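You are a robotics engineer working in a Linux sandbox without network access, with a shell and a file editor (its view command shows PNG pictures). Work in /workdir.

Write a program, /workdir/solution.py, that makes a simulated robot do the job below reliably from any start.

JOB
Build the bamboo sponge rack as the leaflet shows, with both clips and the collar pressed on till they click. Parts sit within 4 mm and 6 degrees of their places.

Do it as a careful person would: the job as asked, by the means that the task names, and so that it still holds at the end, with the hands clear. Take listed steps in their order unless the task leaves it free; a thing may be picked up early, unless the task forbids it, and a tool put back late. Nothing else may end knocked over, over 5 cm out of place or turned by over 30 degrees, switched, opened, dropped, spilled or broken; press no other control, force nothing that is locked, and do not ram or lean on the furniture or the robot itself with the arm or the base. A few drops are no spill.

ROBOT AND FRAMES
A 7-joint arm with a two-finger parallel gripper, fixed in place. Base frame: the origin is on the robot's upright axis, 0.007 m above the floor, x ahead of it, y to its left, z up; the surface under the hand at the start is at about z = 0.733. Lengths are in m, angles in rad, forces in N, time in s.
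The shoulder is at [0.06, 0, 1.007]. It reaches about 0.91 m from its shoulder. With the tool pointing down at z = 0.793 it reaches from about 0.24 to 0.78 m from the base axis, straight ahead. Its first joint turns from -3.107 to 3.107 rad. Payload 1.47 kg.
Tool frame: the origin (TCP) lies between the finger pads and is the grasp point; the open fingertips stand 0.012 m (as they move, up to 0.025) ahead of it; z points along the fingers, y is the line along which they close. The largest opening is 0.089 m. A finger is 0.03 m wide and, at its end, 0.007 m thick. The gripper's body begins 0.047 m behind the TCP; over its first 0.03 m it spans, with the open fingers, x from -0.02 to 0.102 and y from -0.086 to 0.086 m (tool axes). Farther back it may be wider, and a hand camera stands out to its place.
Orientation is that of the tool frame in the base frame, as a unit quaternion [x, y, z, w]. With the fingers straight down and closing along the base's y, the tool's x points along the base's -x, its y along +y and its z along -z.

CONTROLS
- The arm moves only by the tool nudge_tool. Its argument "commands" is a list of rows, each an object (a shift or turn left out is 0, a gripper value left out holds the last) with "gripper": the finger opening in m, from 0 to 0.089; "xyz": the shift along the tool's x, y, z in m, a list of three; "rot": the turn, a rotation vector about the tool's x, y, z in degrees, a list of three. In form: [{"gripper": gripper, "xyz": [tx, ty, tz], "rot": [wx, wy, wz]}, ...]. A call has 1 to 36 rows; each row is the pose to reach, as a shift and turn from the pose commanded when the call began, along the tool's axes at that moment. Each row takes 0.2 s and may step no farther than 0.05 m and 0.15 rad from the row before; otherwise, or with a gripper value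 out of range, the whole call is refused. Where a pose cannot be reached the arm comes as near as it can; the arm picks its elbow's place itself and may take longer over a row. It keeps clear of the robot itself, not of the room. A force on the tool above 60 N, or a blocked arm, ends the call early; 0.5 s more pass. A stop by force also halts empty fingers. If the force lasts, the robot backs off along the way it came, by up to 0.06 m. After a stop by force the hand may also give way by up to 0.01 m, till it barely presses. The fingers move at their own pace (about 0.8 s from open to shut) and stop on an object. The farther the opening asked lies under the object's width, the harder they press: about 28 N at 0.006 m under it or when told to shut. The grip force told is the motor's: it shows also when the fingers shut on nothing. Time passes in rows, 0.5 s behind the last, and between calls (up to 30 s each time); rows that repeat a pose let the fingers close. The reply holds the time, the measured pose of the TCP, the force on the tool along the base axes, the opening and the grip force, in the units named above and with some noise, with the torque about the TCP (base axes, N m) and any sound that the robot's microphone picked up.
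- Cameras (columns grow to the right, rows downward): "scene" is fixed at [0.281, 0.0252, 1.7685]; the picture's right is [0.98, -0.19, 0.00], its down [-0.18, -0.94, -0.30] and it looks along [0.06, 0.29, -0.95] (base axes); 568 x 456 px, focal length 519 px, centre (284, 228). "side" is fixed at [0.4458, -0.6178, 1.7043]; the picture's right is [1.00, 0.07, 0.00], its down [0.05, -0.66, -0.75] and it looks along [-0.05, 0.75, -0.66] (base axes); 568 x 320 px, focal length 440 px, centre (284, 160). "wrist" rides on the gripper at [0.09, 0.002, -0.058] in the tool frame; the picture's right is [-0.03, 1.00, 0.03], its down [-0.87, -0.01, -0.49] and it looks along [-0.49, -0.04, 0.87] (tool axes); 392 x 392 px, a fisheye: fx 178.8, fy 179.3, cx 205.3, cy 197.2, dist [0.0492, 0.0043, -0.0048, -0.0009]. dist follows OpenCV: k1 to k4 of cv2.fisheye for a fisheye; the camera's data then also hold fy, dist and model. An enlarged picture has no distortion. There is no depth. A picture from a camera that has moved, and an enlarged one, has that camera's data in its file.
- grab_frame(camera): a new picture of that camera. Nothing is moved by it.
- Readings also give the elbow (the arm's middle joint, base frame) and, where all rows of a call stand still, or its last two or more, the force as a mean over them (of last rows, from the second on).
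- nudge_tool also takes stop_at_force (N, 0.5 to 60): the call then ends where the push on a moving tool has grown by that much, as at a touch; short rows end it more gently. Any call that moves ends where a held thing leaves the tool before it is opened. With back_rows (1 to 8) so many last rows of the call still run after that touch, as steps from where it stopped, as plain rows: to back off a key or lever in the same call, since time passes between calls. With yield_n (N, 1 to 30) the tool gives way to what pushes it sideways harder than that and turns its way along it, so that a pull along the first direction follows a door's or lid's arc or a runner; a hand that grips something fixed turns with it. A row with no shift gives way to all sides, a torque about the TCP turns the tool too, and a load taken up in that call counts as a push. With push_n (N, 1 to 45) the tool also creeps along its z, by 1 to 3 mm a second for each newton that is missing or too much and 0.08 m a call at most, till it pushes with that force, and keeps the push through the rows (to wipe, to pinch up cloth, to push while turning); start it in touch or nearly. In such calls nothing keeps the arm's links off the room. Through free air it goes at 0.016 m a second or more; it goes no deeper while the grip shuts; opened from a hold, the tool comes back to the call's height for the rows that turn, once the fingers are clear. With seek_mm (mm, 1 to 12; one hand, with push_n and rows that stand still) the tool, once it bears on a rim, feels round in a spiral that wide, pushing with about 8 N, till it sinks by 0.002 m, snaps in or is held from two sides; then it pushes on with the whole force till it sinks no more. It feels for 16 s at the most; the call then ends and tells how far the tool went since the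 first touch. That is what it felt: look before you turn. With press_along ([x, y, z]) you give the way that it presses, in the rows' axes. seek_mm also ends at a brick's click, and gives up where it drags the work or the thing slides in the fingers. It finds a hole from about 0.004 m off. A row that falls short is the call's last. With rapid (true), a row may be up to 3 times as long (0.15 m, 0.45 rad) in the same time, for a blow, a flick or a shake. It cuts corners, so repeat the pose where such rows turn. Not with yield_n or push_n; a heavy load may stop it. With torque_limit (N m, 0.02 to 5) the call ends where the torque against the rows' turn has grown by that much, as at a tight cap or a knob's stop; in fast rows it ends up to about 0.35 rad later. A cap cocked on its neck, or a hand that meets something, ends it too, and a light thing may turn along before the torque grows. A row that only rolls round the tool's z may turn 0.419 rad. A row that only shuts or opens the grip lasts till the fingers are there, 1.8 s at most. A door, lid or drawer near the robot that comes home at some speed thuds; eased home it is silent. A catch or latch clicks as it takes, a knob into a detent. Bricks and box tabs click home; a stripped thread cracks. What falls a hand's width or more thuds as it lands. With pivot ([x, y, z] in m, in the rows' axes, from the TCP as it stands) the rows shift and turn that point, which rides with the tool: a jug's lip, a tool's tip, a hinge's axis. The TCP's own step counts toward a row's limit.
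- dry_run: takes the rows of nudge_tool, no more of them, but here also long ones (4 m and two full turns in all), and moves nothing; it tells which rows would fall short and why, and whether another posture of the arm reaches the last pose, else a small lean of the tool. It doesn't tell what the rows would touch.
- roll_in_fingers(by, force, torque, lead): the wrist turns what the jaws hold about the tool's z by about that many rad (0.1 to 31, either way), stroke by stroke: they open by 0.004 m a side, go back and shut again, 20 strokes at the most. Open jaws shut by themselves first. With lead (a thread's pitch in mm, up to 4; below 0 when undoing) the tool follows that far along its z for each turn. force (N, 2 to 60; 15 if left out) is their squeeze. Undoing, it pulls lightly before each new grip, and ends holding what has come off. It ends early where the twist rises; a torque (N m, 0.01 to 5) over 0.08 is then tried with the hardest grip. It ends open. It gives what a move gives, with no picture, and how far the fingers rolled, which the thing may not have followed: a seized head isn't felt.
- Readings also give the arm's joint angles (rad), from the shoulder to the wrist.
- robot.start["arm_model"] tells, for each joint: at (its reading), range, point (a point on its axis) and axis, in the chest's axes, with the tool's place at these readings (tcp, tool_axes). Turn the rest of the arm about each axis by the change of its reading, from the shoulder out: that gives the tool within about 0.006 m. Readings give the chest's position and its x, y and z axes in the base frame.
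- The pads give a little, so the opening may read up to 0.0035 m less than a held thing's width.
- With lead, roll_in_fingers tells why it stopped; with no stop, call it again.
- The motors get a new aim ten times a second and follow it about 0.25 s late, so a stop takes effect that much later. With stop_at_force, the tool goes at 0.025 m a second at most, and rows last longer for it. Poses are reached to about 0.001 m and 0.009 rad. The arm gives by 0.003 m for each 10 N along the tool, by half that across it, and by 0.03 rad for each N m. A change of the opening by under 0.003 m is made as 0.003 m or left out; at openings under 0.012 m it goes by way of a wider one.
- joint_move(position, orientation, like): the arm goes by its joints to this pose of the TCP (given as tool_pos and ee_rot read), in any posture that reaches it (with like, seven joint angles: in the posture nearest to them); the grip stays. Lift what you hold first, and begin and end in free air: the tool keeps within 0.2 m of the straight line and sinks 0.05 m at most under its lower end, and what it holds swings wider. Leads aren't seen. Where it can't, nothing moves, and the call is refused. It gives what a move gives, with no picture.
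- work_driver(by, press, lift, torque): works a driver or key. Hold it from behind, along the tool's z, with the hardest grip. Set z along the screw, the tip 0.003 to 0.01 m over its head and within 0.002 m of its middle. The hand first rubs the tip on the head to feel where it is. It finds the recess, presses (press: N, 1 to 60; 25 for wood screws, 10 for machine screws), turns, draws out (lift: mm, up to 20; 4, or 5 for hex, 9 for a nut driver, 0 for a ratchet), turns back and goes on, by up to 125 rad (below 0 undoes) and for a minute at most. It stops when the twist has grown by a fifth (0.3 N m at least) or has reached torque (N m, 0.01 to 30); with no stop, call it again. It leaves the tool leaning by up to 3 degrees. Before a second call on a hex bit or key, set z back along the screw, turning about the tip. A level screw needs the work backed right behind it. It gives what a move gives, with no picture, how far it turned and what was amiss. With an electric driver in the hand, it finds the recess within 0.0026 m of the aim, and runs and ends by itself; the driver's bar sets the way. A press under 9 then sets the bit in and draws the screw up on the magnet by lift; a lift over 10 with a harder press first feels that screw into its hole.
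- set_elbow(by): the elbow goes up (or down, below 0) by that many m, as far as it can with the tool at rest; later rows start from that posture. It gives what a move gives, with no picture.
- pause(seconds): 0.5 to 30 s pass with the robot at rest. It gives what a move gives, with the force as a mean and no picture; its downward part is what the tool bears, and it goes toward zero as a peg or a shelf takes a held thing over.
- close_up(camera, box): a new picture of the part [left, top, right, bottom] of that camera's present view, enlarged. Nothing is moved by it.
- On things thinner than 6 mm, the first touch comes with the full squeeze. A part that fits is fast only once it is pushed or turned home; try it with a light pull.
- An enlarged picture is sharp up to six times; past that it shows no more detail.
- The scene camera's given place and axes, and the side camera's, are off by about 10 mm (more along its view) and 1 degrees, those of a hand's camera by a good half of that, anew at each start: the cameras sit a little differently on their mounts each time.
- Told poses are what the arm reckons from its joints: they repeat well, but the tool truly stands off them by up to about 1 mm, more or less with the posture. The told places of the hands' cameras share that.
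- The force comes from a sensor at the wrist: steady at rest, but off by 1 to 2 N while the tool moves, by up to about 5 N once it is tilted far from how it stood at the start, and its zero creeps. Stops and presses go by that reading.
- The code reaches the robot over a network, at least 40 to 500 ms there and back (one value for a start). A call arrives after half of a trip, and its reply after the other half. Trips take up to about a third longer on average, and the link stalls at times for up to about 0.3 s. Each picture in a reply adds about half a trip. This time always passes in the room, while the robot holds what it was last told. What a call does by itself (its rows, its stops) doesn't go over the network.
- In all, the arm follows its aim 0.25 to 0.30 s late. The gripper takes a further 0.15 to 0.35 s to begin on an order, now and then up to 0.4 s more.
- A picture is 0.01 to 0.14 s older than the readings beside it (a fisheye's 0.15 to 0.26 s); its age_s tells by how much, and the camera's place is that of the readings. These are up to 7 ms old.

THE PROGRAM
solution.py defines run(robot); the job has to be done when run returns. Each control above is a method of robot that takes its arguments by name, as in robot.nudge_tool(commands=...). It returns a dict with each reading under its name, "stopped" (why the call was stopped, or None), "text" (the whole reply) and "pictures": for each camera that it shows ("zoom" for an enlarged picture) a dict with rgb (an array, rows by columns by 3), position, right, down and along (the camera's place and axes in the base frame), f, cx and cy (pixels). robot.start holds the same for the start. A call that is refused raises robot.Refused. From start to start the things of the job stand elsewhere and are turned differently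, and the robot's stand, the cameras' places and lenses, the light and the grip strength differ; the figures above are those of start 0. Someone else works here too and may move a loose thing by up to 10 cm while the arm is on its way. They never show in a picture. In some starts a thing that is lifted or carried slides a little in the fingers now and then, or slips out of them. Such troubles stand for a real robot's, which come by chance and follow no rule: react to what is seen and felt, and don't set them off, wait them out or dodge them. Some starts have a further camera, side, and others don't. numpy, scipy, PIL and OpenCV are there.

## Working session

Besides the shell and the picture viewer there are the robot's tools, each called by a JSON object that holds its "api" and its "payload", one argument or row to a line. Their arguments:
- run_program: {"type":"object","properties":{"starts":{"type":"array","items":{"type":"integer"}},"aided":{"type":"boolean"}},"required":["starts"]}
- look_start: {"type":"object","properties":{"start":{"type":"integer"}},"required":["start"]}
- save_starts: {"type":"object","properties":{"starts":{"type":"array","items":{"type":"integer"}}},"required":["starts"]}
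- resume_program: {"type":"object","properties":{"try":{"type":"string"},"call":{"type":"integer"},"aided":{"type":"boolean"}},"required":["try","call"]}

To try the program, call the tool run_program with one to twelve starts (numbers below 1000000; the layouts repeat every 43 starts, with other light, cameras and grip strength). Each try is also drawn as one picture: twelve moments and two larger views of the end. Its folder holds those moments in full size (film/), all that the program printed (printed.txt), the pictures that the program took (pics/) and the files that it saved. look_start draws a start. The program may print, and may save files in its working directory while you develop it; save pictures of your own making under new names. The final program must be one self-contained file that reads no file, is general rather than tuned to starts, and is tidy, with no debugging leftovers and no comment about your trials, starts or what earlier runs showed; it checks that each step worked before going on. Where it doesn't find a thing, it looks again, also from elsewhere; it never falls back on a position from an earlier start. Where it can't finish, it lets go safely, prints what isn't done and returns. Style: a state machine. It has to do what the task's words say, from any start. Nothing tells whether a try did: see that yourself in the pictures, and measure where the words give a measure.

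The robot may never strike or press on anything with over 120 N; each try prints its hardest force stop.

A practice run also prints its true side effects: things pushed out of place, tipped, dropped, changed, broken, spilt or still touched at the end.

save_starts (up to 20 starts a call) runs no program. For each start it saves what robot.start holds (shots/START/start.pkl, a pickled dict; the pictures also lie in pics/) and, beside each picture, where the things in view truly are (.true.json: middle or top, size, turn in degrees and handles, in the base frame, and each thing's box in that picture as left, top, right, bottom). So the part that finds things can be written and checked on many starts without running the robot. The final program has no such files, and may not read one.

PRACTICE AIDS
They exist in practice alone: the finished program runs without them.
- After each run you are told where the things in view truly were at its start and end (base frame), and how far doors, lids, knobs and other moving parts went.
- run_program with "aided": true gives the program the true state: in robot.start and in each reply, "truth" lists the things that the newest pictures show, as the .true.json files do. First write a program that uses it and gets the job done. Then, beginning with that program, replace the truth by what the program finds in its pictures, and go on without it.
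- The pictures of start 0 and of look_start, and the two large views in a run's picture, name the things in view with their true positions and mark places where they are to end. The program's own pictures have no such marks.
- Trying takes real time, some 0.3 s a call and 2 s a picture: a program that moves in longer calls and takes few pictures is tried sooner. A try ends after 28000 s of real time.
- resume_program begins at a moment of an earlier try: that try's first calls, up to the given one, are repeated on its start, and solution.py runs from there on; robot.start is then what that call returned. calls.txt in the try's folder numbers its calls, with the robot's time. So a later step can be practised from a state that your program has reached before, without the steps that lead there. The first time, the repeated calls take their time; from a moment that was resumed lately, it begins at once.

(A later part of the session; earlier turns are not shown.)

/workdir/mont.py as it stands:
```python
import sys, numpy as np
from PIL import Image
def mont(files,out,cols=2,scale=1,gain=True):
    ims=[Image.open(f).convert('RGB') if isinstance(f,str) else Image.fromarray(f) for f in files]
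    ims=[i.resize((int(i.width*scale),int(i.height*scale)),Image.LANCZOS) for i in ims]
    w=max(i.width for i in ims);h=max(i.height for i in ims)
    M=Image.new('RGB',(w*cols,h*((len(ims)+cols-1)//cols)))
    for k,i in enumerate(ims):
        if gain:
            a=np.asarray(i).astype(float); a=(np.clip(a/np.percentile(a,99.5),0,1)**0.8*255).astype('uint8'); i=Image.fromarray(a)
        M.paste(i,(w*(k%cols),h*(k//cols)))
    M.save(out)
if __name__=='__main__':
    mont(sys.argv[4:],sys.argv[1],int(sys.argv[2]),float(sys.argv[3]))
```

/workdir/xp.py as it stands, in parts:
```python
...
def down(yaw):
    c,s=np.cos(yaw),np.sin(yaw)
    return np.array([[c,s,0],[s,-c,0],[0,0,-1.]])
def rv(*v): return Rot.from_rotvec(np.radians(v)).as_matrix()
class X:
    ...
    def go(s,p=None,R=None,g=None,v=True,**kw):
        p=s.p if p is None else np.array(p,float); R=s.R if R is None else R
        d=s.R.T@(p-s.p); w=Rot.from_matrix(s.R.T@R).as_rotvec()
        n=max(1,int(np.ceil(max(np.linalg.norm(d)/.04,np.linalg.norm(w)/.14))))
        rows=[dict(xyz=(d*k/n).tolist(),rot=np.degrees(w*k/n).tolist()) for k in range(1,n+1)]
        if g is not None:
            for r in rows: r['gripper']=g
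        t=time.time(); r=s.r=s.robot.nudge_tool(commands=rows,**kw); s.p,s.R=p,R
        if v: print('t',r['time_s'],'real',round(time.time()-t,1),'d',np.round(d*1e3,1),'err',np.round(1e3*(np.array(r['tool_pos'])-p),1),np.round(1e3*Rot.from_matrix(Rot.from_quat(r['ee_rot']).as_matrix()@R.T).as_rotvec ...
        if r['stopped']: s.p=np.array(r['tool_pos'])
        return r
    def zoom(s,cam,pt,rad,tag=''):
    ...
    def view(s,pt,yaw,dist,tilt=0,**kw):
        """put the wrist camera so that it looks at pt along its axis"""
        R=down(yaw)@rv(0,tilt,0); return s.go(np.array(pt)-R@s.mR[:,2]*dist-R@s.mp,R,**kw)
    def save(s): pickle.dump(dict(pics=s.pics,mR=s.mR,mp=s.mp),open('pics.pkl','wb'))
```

View /tmp/a.png

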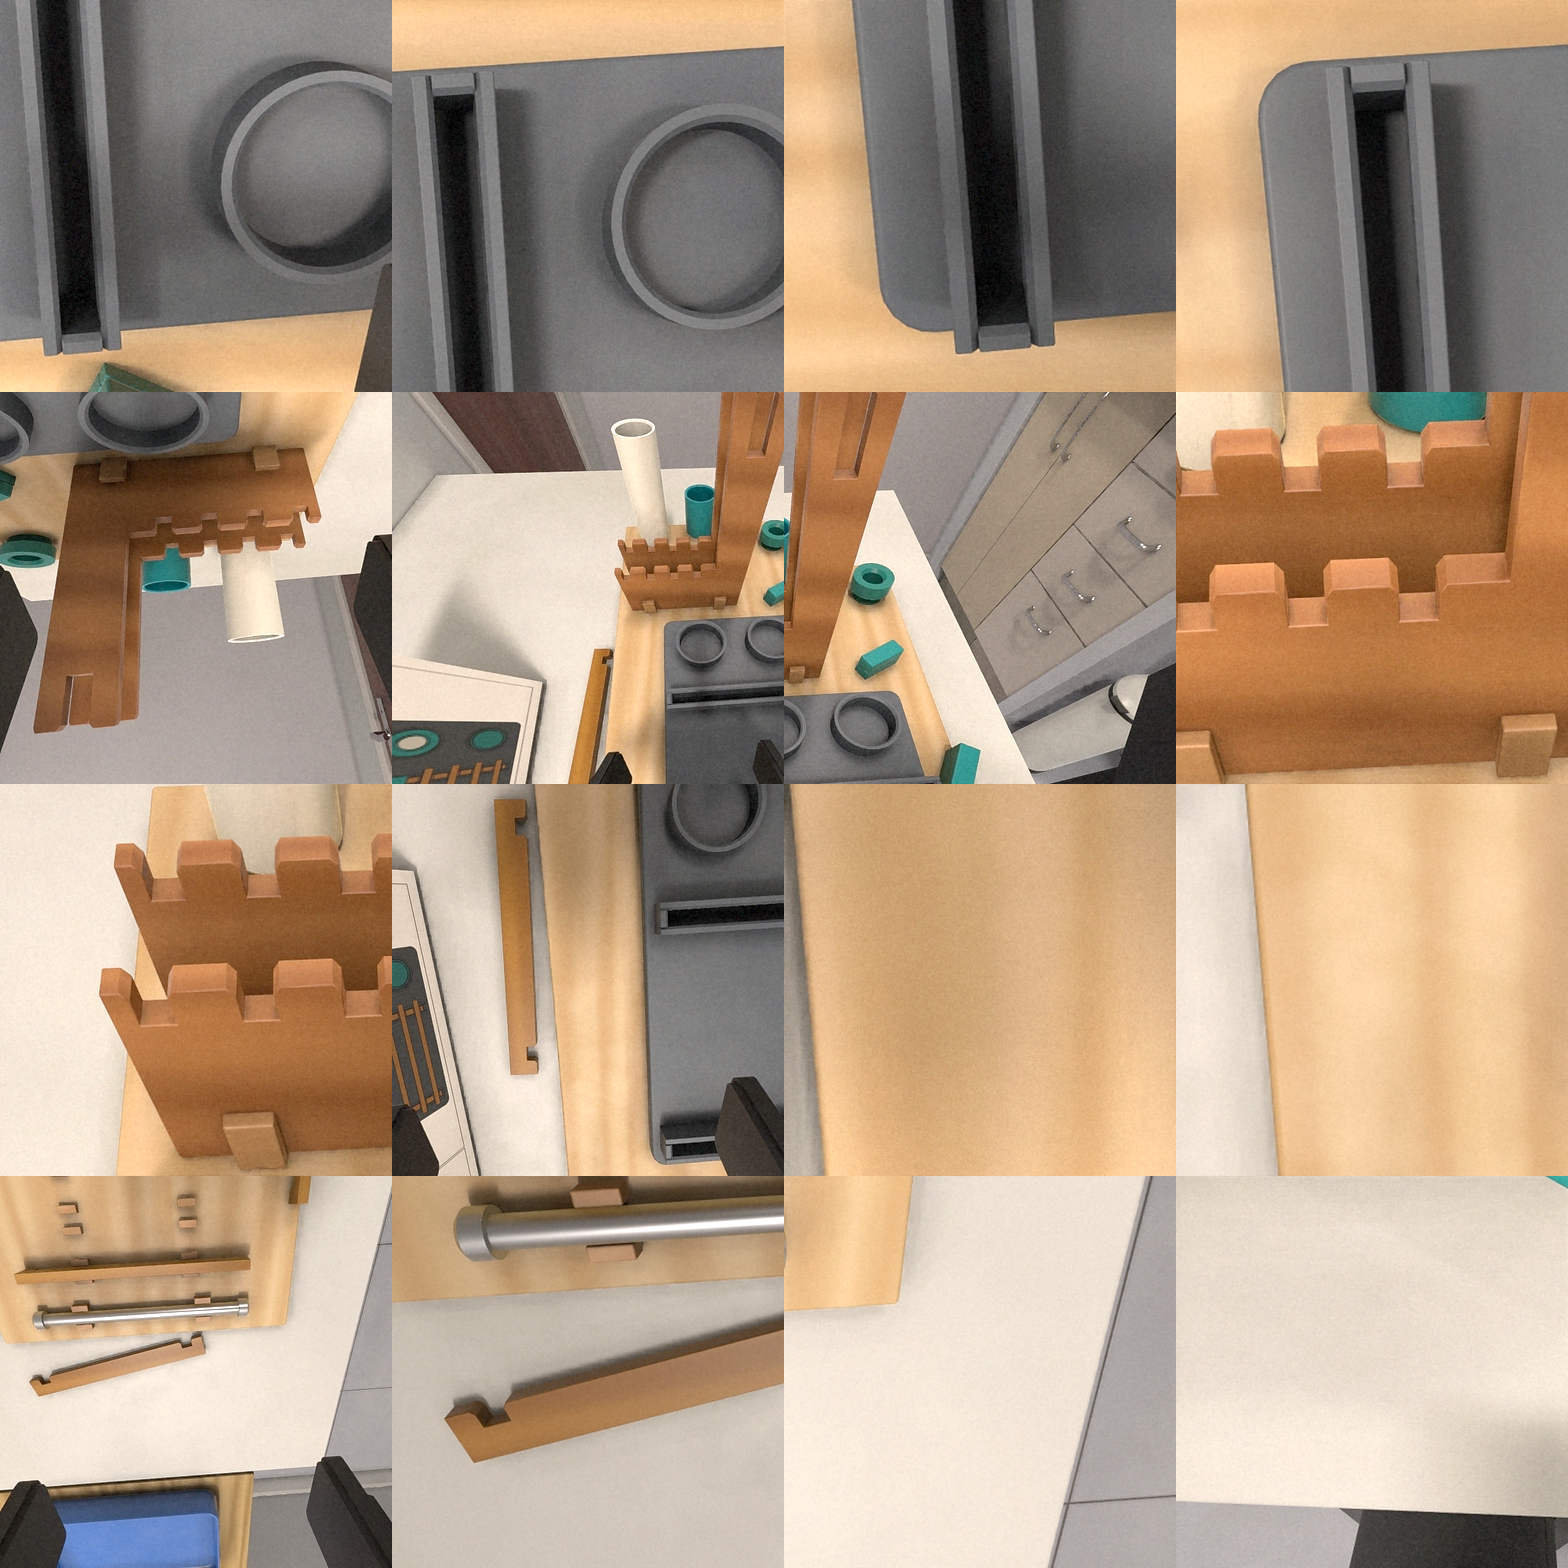

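```bash
cd /workdir; python3 - <<'E'
s=open('xp.py').read()
s=s.replace("if r['stopped']: s.p=np.array(r['tool_pos'])","if r['stopped'] or 'out of reach' in r['text']: s.p=np.array(r['tool_pos']); s.R=Rot.from_quat(r['ee_rot']).as_matrix()")
open('xp.py','w').write(s)
E
cat > solution.py <<'E'
import sys; sys.path.insert(0,'/workdir')
from xp import *
def run(robot):
    x=X(robot); a=np.radians(-47); B=np.array([.421,.428,.750]); Rb=rv(0,0,-47)
    W=lambda *p: B+Rb@np.array(p)/1e3
    D=np.radians
    def both(p,r,tag):
        for c in ('scene','side'):
            try: x.zoom(c,p,r,tag)
            except robot.Refused as e: print(e)
    for p,r,tag in [(W(0,0,10),.17,'base'),(W(90,0,10),.1,'base'),(W(-110,0,10),.1,'base'),(W(210,58,60),.11,'panel'),(W(25,171,-3),.11,'slat'),(W(-350,8,8),.13,'rail'),(W(62,-120,8),.06,'clip'),(W(309,-95,8),.06,'collar'),(W(340,60,40),.09,'cup'),(W(-164,-126,10),.11,'slat')]: both(p,r,tag)
    x.go(W(0,-100,300),down(a+D(180)))
    for yaw in (180,90,0):
        x.view(W(0,0,10),a+D(yaw),.30); x.zoom('wrist',W(0,0,10),.16,'base')
        x.zoom('wrist',W(90,0,10),.09,'base'); x.zoom('wrist',W(-120,0,10),.09,'base')
    x.go(W(-20,30,200),down(a+D(0)))
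    x.go(W(30,30,90),down(a+D(0))@rv(0,65,0))
    x.zoom('wrist',W(185,58,70),.09,'panel');x.zoom('wrist',W(185,0,115),.03,'panel');x.zoom('wrist',W(185,50,40),.035,'panel');x.zoom('wrist',W(185,105,40),.035,'panel')
    x.zoom('wrist',W(192,-80,8),.035,'clip');x.zoom('wrist',W(309,-95,8),.035,'collar')
    x.go(W(-20,30,200),down(a+D(0)))
    x.go(W(-20,30,200),down(a+D(-70)))
    x.view(W(25,171,-3),a+D(-70),.22,10); x.zoom('wrist',W(25,171,-3),.12,'slat'); x.zoom('wrist',W(105,168,-3),.03,'slat'); x.zoom('wrist',W(-58,176,-3),.03,'slat')
    x.view(W(-345,8,8),a+D(0),.2,10); x.zoom('wrist',W(-345,8,8),.11,'rail'); x.zoom('wrist',W(-335,85,8),.04,'rail');x.zoom('wrist',W(-335,-70,8),.04,'rail')
    x.zoom('wrist',W(-245,8,8),.1,'board')
    x.view(W(62,-120,8),a+D(90),.14,0); x.zoom('wrist',W(62,-120,8),.03,'clip')
    p=x.p.copy()
    for k in range(1,6): x.go(p+[.0003*k,0,0])
    for k in range(4,-1,-1): x.go(p+[.0003*k,0,0])
    for k in range(1,4): x.go(p+[0,0,.01*k])
    for k in range(2,-1,-1): x.go(p+[0,0,.01*k])
    x.go(W(62,-120,220))
    x.view(W(309,-95,8),a+D(170),.28,10); x.zoom('wrist',W(309,-95,8),.035,'collar'); x.zoom('wrist',W(349,24,20),.04,'cup')
    x.view(W(333,101,45),a+D(170),.24,10);x.zoom('wrist',W(333,101,45),.06,'cup');x.zoom('wrist',W(349,24,20),.04,'cup');x.zoom('wrist',W(210,58,60),.09,'panel');x.zoom('wrist',W(210,0,125),.04,'panel')
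    x.go(W(0,-50,220));x.go(W(0,-50,220),down(a+D(180))@rv(0,-60,0))
    both(x.p-x.R[:,2]*.05,.13,'hand')
    x.go(g=.02)
    both(x.p-x.R[:,2]*.05,.13,'hand');x.zoom('wrist',x.p,.06,'hand')
    x.go(R=x.R@rv(0,0,90))
    both(x.p-x.R[:,2]*.05,.13,'hand');x.zoom('wrist',x.p,.06,'hand')
    x.save()
E
```

```text
(no output)
```

{"api": "run_program", "payload": {
  "starts": [16],
  "aided": true
}}

```text
start 16: the program ran to its end; ended at 92 s after 91 calls; force stops 0; side effects: none; picture: runs/006_start16/film.png
truly, at the start (base frame, m): end panel middle [0.589, 0.332, 0.816], turned 133.0 degrees; end panel middle [0.622, 0.298, 0.816], turned 133.0 degrees; slat middle [0.217, 0.462, 0.76], turned -46.0 degrees; slat middle [0.566, 0.528, 0.743], turned 130.0 degrees; slat middle [0.177, 0.758, 0.743], turned 55.0 degrees; slat middle [0.219, 0.657, 0.76], turned -137.0 degrees; cloth rail middle [0.192, 0.686, 0.758], turned -137.0 degrees; brush holder middle [0.722, 0.253, 0.795], turned 131.0 degrees; scourer holder middle [0.677, 0.189, 0.77], turned -69.0 degrees; rail clip middle [0.375, 0.301, 0.757], turned -167.0 degrees; rail clip middle [0.494, 0.233, 0.757], turned -18.0 degrees; brush collar middle [0.562, 0.137, 0.758], turned -40.0 degrees
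truly, at the end (base frame, m): end panel middle [0.589, 0.332, 0.816], turned 133.0 degrees; end panel middle [0.622, 0.298, 0.816], turned 133.0 degrees; slat middle [0.217, 0.462, 0.76], turned -46.0 degrees; slat middle [0.566, 0.528, 0.743], turned 130.0 degrees; slat middle [0.177, 0.758, 0.743], turned 55.0 degrees; slat middle [0.219, 0.657, 0.76], turned -137.0 degrees; cloth rail middle [0.192, 0.686, 0.758], turned -137.0 degrees; brush holder middle [0.722, 0.253, 0.795], turned 131.0 degrees; scourer holder middle [0.677, 0.189, 0.77], turned -69.0 degrees; rail clip middle [0.375, 0.301, 0.757], turned -167.0 degrees; rail clip middle [0.494, 0.233, 0.757], turned -18.0 degrees; brush collar middle [0.562, 0.137, 0.758], turned -40.0 degrees; rack base middle [0.421, 0.428, 0.765], turned -47.0 degrees; rack parts board middle [0.428, 0.435, 0.752], turned -47.0 degrees; rack leaflet middle [0.566, 0.746, 0.871], turned -43.0 degrees
55, 2.419, 0.195, 0.649, -0.12] [-0.4, 0.7, 0.2] 0.0887 0.1  
t 61.2 real 0.6 d [-0.2 -0.2  0. ] err [ 0.9  0.8 -1.1] [ 4.  1. -1.] [1.737, 0.136, -0.955, 2.421, 0.19, 0.648, -0.117] [-0.1, 0.8, 0.2] 0.0887 0.0  
t 62.3 real 0.6 d [  0.   0. -10.] err [ 0.6  0.6 -1.1] [ 4.  1. -1.] [1.751, 0.096, -0.97, 2.417, 0.134, 0.672, -0.075] [-0.3, 0.4, 0.4] 0.0887 0.0  
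t 63.3 real 0.6 d [  0.   0. -10.] err [ 1.3  0.6 -1. ] [ 6.  2. -1.] [1.756, 0.056, -0.981, 2.409, 0.079, 0.7, -0.035] [-0.4, 0.7, 0.3] 0.0887 0.0  
t 64.4 real 0.5 d [  0.   0. -10.] err [ 1.6  0.9 -0.3] [ 4. -0. -1.] [1.758, 0.016, -0.983, 2.398, 0.026, 0.731, 0.005] [-0.3, 0.3, 0.1] 0.0887 0.1  
t 65.5 real 0.5 d [ 0.  0. 10.] err [ 1.3  0.8 -1.3] [ 4.  1. -1.] [1.749, 0.059, -0.974, 2.407, 0.08, 0.702, -0.037] [-0.4, 0.5, 0.1] 0.0887 0.1  
t 66.6 real 0.5 d [ 0.  0. 10.] err [ 0.9  0.9 -0.7] [ 4.  1. -1.] [1.737, 0.096, -0.96, 2.414, 0.131, 0.675, -0.072] [-0.2, 0.4, 0.4] 0.0887 0.1  
t 67.7 real 0.5 d [ 0.  0. 10.] err [ 1.6  1.3 -0.5] [ 4.  1. -1.] [1.785, 0.148, -1.004, 2.417, 0.213, 0.653, -0.133] [-0.5, 0.4, 0.3] 0.0887 0.0  
t 69.5 real 1.1 d [  19.     6.4 -149.1] err [ 2.2  0.4 -0.6] [ 4. -0. -1.] [1.799, -0.202, -0.984, 2.15, -0.183, 1.107, 0.155] [-0.7, 0.2, -0.1] 0.0887 0.0  
t 72.8 real 1.5 d [ 18.6 229.7  21. ] err [ 2.9  1.5 -1.9] [2. 6. 6.] [2.238, -0.618, -1.766, 1.831, -0.452, 1.241, -1.55] [-0.1, 0.5, 0.4] 0.0887 0.0  
t 75.9 real 1.3 d [ -2.7 198.    0.3] err [-20.2 -12.2  -1.8] [6. 4. 3.] [3.058, -1.197, -1.775, 0.688, -0.995, 1.726, -1.522] [-0.5, 0.7, -0.2] 0.0887 0.1  {'out of reach, approached as far as the arm can': 'row 5 (row 5: joint 1 at its end (1 is at the shoulder); short by 0.026 m and 0.0 rad)'}
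t 80.6 real 1.3 d [ 297.9 -173.6   30.9] err [-0.6 -0.3 -1.2] [-1. -6. -0.] [2.704, -0.979, -1.429, 1.878, -0.855, 1.374, -0.696] [-0.7, 0.4, 0.1] 0.0887 0.0  
t 82.5 real 1.0 d [0. 0. 0.] err [ 1.8 -0.8 -0.6] [557. 429. -90.] [3.061, -0.766, -1.625, 1.724, -1.009, 1.679, -0.648] [-0.8, 0.5, 0.2] 0.0887 0.0  {'out of reach, approached as far as the arm can': 'row 5 (row 5: joint 1 at its end (1 is at the shoulder); short by 0.002 m and 0.157 rad)'}
t 85.3 real 0.9 d [0. 0. 0.] err [-0.1 -0.2 -0.1] [ 0. -0. -2.] [3.06, -0.766, -1.625, 1.724, -1.007, 1.679, -0.649] [-0.6, 0.7, 0.2] 0.0196 0.1  {'mean force': [-0.68, 0.69, 0.16]}
t 90.1 real 1.6 d [0. 0. 0.] err [-0.5 -0.5  0.4] [-3. -0. -4.] [3.063, -0.749, -1.637, 1.724, -0.993, 1.67, 0.92] [-0.6, 0.4, 0.5] 0.0196 0.1
```

```bash
cd /workdir; head -22 runs/006_start16/printed.txt | cut -c1-250; python3 - <<'E'
import pickle
from mont import mont
P=pickle.load(open('runs/006_start16/pics.pkl','rb'))['pics']
print([(i,p['tag']) for i,p in enumerate(P)][28:])
mont([P[i]['rgb'] for i in (29,30,33,34,36,39,42,43,45,46,48,-1)],'/tmp/a.png',4,1)
mont([p['rgb'] for p in P if p['tag']=='hand' and p['cam']!='wrist'],'/tmp/b.png',2,1)
E
```

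```text
t 12.4 real 1.3 d [ 37.4 324.4  18.2] err [0.1 0.6 0.6] [2. 4. 6.] [1.607, -0.079, -0.684, 1.869, -0.049, 1.335, -1.391] [0.1, 0.2, 0.5] 0.0887 0.0  
t 14.1 real 0.8 d [58.6 90.2 87.2] err [ 0.3 -0.2 -0.1] [-1. -2. -3.] [1.541, 0.377, -0.674, 1.655, 0.248, 1.199, -1.506] [0.1, 0.3, 0.4] 0.0887 0.1  
t 18.8 real 1.7 d [-48.8  68.3   0. ] err [0.2 0.3 0.1] [0. 0. 1.] [1.449, 0.693, -0.874, 1.309, 0.524, 1.374, -0.161] [0.0, 0.4, -0.2] 0.0887 0.1  
t 23.6 real 1.8 d [-48.8  68.3   0. ] err [-1.2  0.8  0.3] [ 0.  0. -1.] [1.688, 0.677, -1.25, 1.597, 0.654, 1.351, 1.175] [-0.4, 0.2, -0.3] 0.0887 0.1  
t 26.5 real 0.8 d [-78.6 -20.2  12.8] err [ 0.5 -0.1  0.6] [-1. -2.  1.] [1.707, 0.761, -1.183, 1.478, 0.707, 1.377, 1.306] [0.0, 0.2, 0.2] 0.0887 0.1  
t 29.1 real 1.3 d [ 50.  -0. 110.] err [0.2 0.4 0.8] [ 3. -4.  1.] [1.902, 1.475, -1.314, 1.379, 0.248, 1.293, 1.707] [-0.1, 0.3, -0.2] 0.0887 0.0  
t 34.9 real 1.4 d [ 78.6   0.  -91.8] err [-0.6  0.4  0. ] [1. 2. 1.] [1.705, 0.754, -1.175, 1.482, 0.702, 1.374, 1.309] [0.0, 0.1, 0.2] 0.0887 0.1  
t 37.5 real 1.4 d [0. 0. 0.] err [-0.6  0.2  0.1] [ 1. -2. -4.] [1.765, 0.894, -1.356, 1.47, 0.871, 1.466, 2.454] [-0.6, 0.3, 0.1] 0.0887 0.1  
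t 39.5 real 1.0 d [-120.7  -98.6   68.7] err [-54.3 -23.9  26.6] [ 61. -32.   1.] [0.983, 1.257, -1.023, 0.332, 0.916, 1.801, 2.733] [-0.3, 0.2, -0.2] 0.0887 0.0  {'out of reach, approached as far as the arm can': 'row 4 (row 4: the arm is stretched;
t 44.2 real 2.0 d [-30.2 380.8  31.2] err [ 66.4 -41.7   6.1] [  18.   -1. -251.] [1.442, 1.283, -0.815, 0.33, 0.642, 1.719, 2.26] [0.1, 0.1, -0.4] 0.0887 0.0  {'out of reach, approached as far as the arm can': 'row 9 (row 9: the arm is stretched; sh
t 50.1 real 2.0 d [353.9  87.  115.7] err [ 1.1  0.5 -0.9] [6. 0. 3.] [1.737, 0.134, -0.955, 2.423, 0.192, 0.648, -0.12] [-0.1, -0.1, 0.0] 0.0887 0.0  
t 51.6 real 0.6 d [0.2 0.2 0. ] err [ 0.7  0.8 -1. ] [ 4.  1. -1.] [1.738, 0.136, -0.956, 2.421, 0.192, 0.648, -0.117] [0.0, 0.3, -0.1] 0.0887 0.0  
t 52.6 real 0.6 d [0.2 0.2 0. ] err [ 1.2  0.6 -1.1] [ 4.  1. -1.] [1.735, 0.14, -0.955, 2.419, 0.195, 0.649, -0.12] [0.0, 0.4, 0.2] 0.0887 0.1  
t 53.7 real 0.5 d [0.2 0.2 0. ] err [ 0.9  0.6 -1.1] [ 4.  1. -1.] [1.735, 0.14, -0.955, 2.419, 0.195, 0.649, -0.12] [0.0, 0.5, 0.0] 0.0887 0.1  
t 54.8 real 0.6 d [0.2 0.2 0. ] err [ 0.6  0.6 -1.1] [ 4.  1. -1.] [1.735, 0.14, -0.955, 2.419, 0.195, 0.649, -0.12] [0.0, 0.5, 0.1] 0.0887 0.1  
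t 55.9 real 0.5 d [0.2 0.2 0. ] err [ 1.4  0.4 -1. ] [ 6.  2. -1.] [1.731, 0.141, -0.953, 2.416, 0.199, 0.649, -0.126] [-0.3, 0.5, 0.3] 0.0887 0.1  
t 56.9 real 0.5 d [-0.2 -0.2  0. ] err [ 0.8  0.7 -1.1] [ 4.  1. -1.] [1.735, 0.14, -0.955, 2.419, 0.195, 0.649, -0.12] [-0.2, 0.6, 0.2] 0.0887 0.0  
t 58.0 real 0.7 d [-0.2 -0.2  0. ] err [ 1.1  0.7 -1.1] [ 4.  1. -1.] [1.735, 0.14, -0.955, 2.419, 0.195, 0.649, -0.12] [-0.2, 0.7, 0.2] 0.0887 0.0  
t 59.0 real 0.5 d [-0.2 -0.2  0. ] err [ 1.4  0.7 -1.1] [ 4.  1. -1.] [1.735, 0.14, -0.955, 2.419, 0.195, 0.649, -0.12] [-0.3, 0.7, 0.1] 0.0887 0.1  
t 60.1 real 0.6 d [-0.2 -0.2  0. ] err [ 1.7  0.7 -1.1] [ 4.  1. -1.] [1.735, 0.14, -0.955, 2.419, 0.195, 0.649, -0.12] [-0.4, 0.7, 0.2] 0.0887 0.1  
t 61.2 real 0.6 d [-0.2 -0.2  0. ] err [ 0.9  0.8 -1.1] [ 4.  1. -1.] [1.737, 0.136, -0.955, 2.421, 0.19, 0.648, -0.117] [-0.1, 0.8, 0.2] 0.0887 0.0  
t 62.3 real 0.6 d [  0.   0. -10.] err [ 0.6  0.6 -1.1] [ 4.  1. -1.] [1.751, 0.096, -0.97, 2.417, 0.134, 0.672, -0.075] [-0.3, 0.4, 0.4] 0.0887 0.0  
[(28, 'base'), (29, 'panel'), (30, 'panel'), (31, 'panel'), (32, 'panel'), (33, 'clip'), (34, 'collar'), (35, 'slat'), (36, 'slat'), (37, 'slat'), (38, 'rail'), (39, 'rail'), (40, 'rail'), (41, 'board'), (42, 'clip'), (43, 'collar'), (44, 'cup'), (45, 'cup'), (46, 'cup'), (47, 'panel'), (48, 'panel'), (49, 'hand'), (50, 'hand'), (51, 'hand'), (52, 'hand'), (53, 'hand'), (54, 'hand'), (55, 'hand'), (56, 'hand')]
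```

View /tmp/a.png

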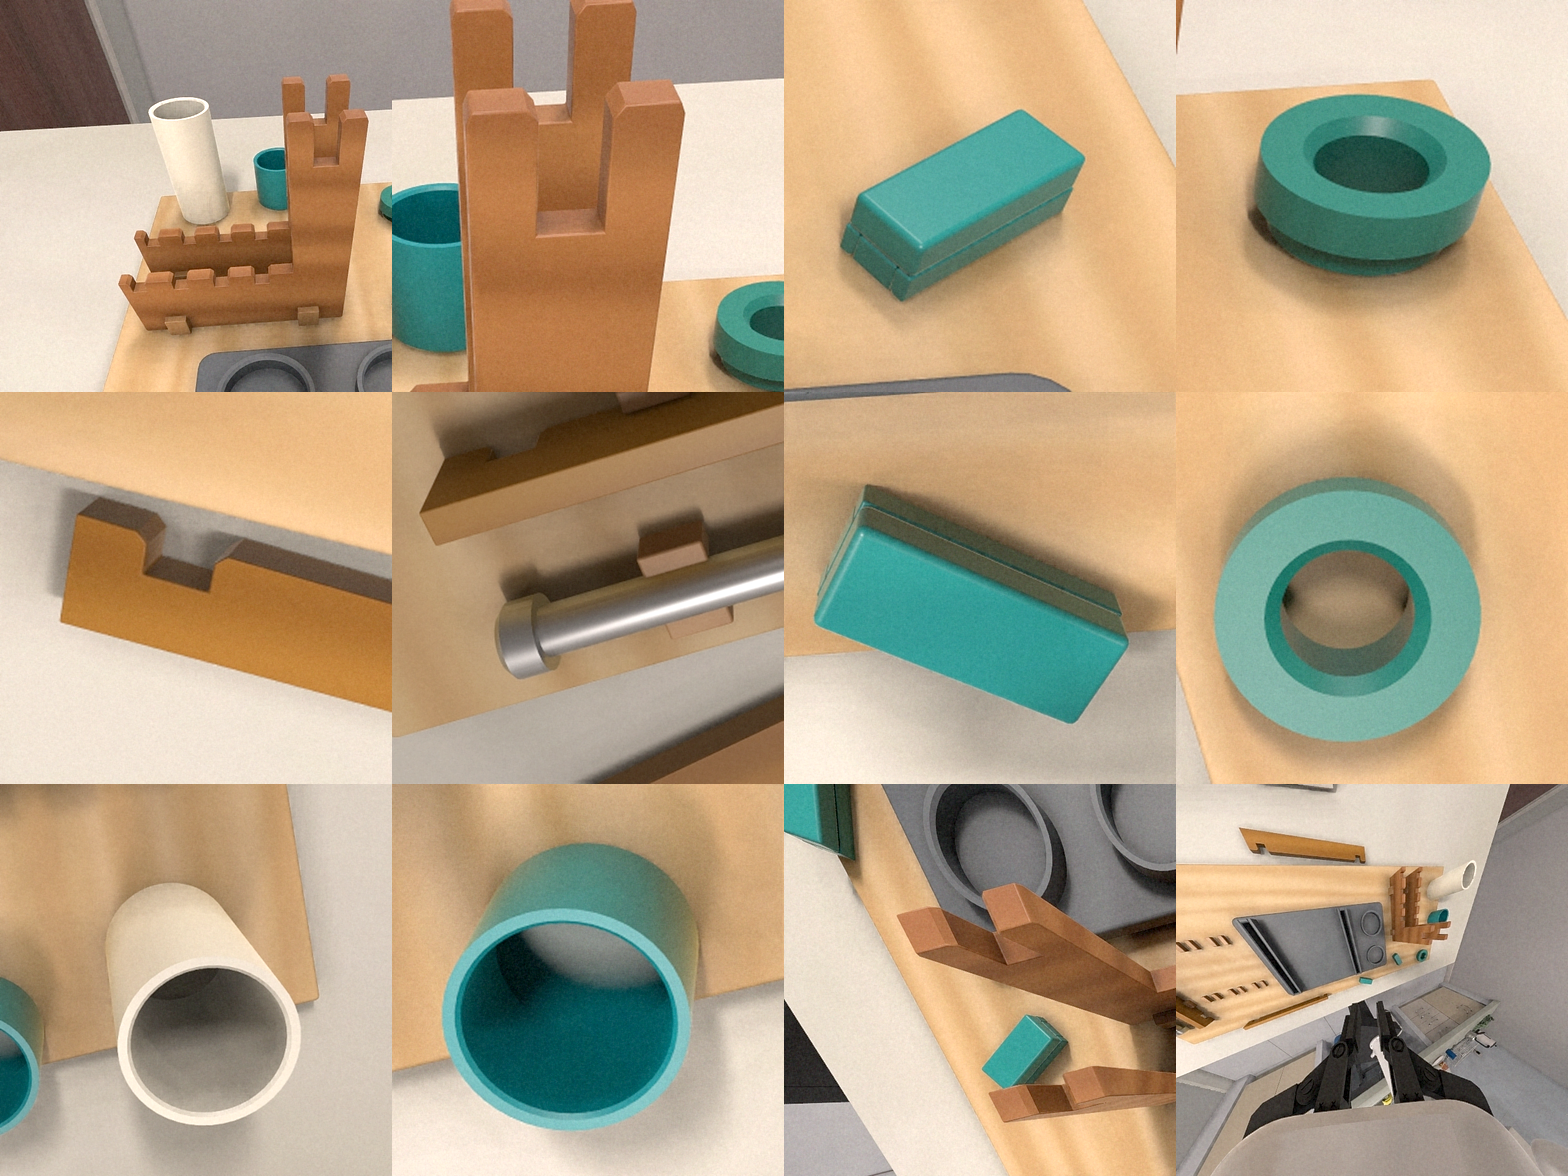

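View /tmp/b.png

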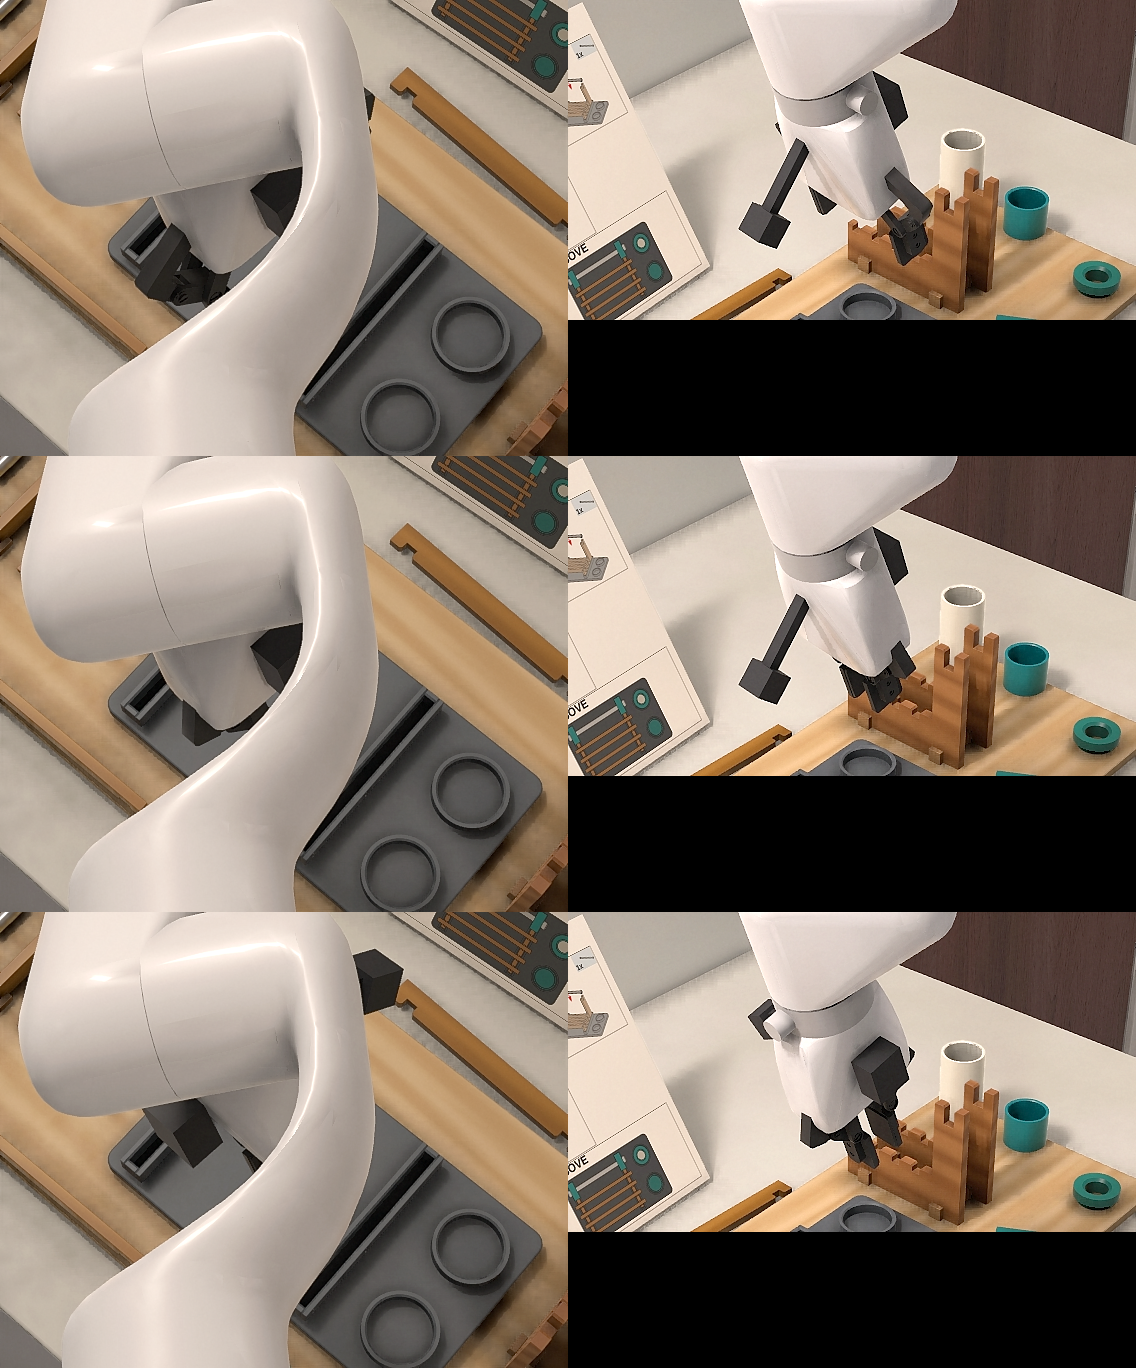

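```bash
cd /workdir; cat > rect.py <<'E'
import numpy as np, cv2, pickle
from xp import rv
def rect(z,o,ex,ey,xr,yr,ppm,step=10,R=None,p=None):
    """o in m, ranges in mm; y up"""
    X,Y=np.meshgrid(np.arange(xr[0],xr[1],1/ppm),np.arange(yr[1],yr[0],-1/ppm))
    P=o+(X[...,None]*ex+Y[...,None]*ey)/1e3
    if R is None: R=np.array([z['right'],z['down'],z['along']]).T; p=z['position']
    q=(P-p)@R; u=q[...,0]/q[...,2]*z['f']+z['cx']-.5; v=q[...,1]/q[...,2]*z['f']+z['cy']-.5
    im=cv2.remap(z['rgb'],u.astype('f4'),v.astype('f4'),cv2.INTER_CUBIC).astype(float)
    im=(np.clip(im/np.percentile(im,99),0,1)**.7*255).astype('uint8')
    for x in range(int(np.ceil(xr[0]/step))*step,xr[1],step):
        c=int(round((x-xr[0])*ppm))
        for y in range(int(np.ceil(yr[0]/step))*step,yr[1],step):
            r=int(round((yr[1]-y)*ppm)); im[max(r-2,0):r+3,c:c+1]=(255,0,255); im[r:r+1,max(c-2,0):c+3]=(255,0,255)
            if x<xr[0]+step: cv2.putText(im,str(y),(0,r+4),0,.35,(0,0,255))
        cv2.putText(im,str(x),(c-8,10),0,.35,(0,0,255))
    return im
E
python3 - <<'E'
from rect import *
from mont import mont
P=pickle.load(open('runs/006_start16/pics.pkl','rb'))['pics']
B=np.array([.421,.428,.750]); Rb=rv(0,0,-47)
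mont([rect(P[20],B+[0,0,.030],Rb[:,0],Rb[:,1],(-160,160),(-100,100),3.5),rect(P[20],B+[0,0,.012],Rb[:,0],Rb[:,1],(-160,160),(-100,100),3.5)],'/tmp/a.png',1,gain=False)
E
```

```text
(no output)
```

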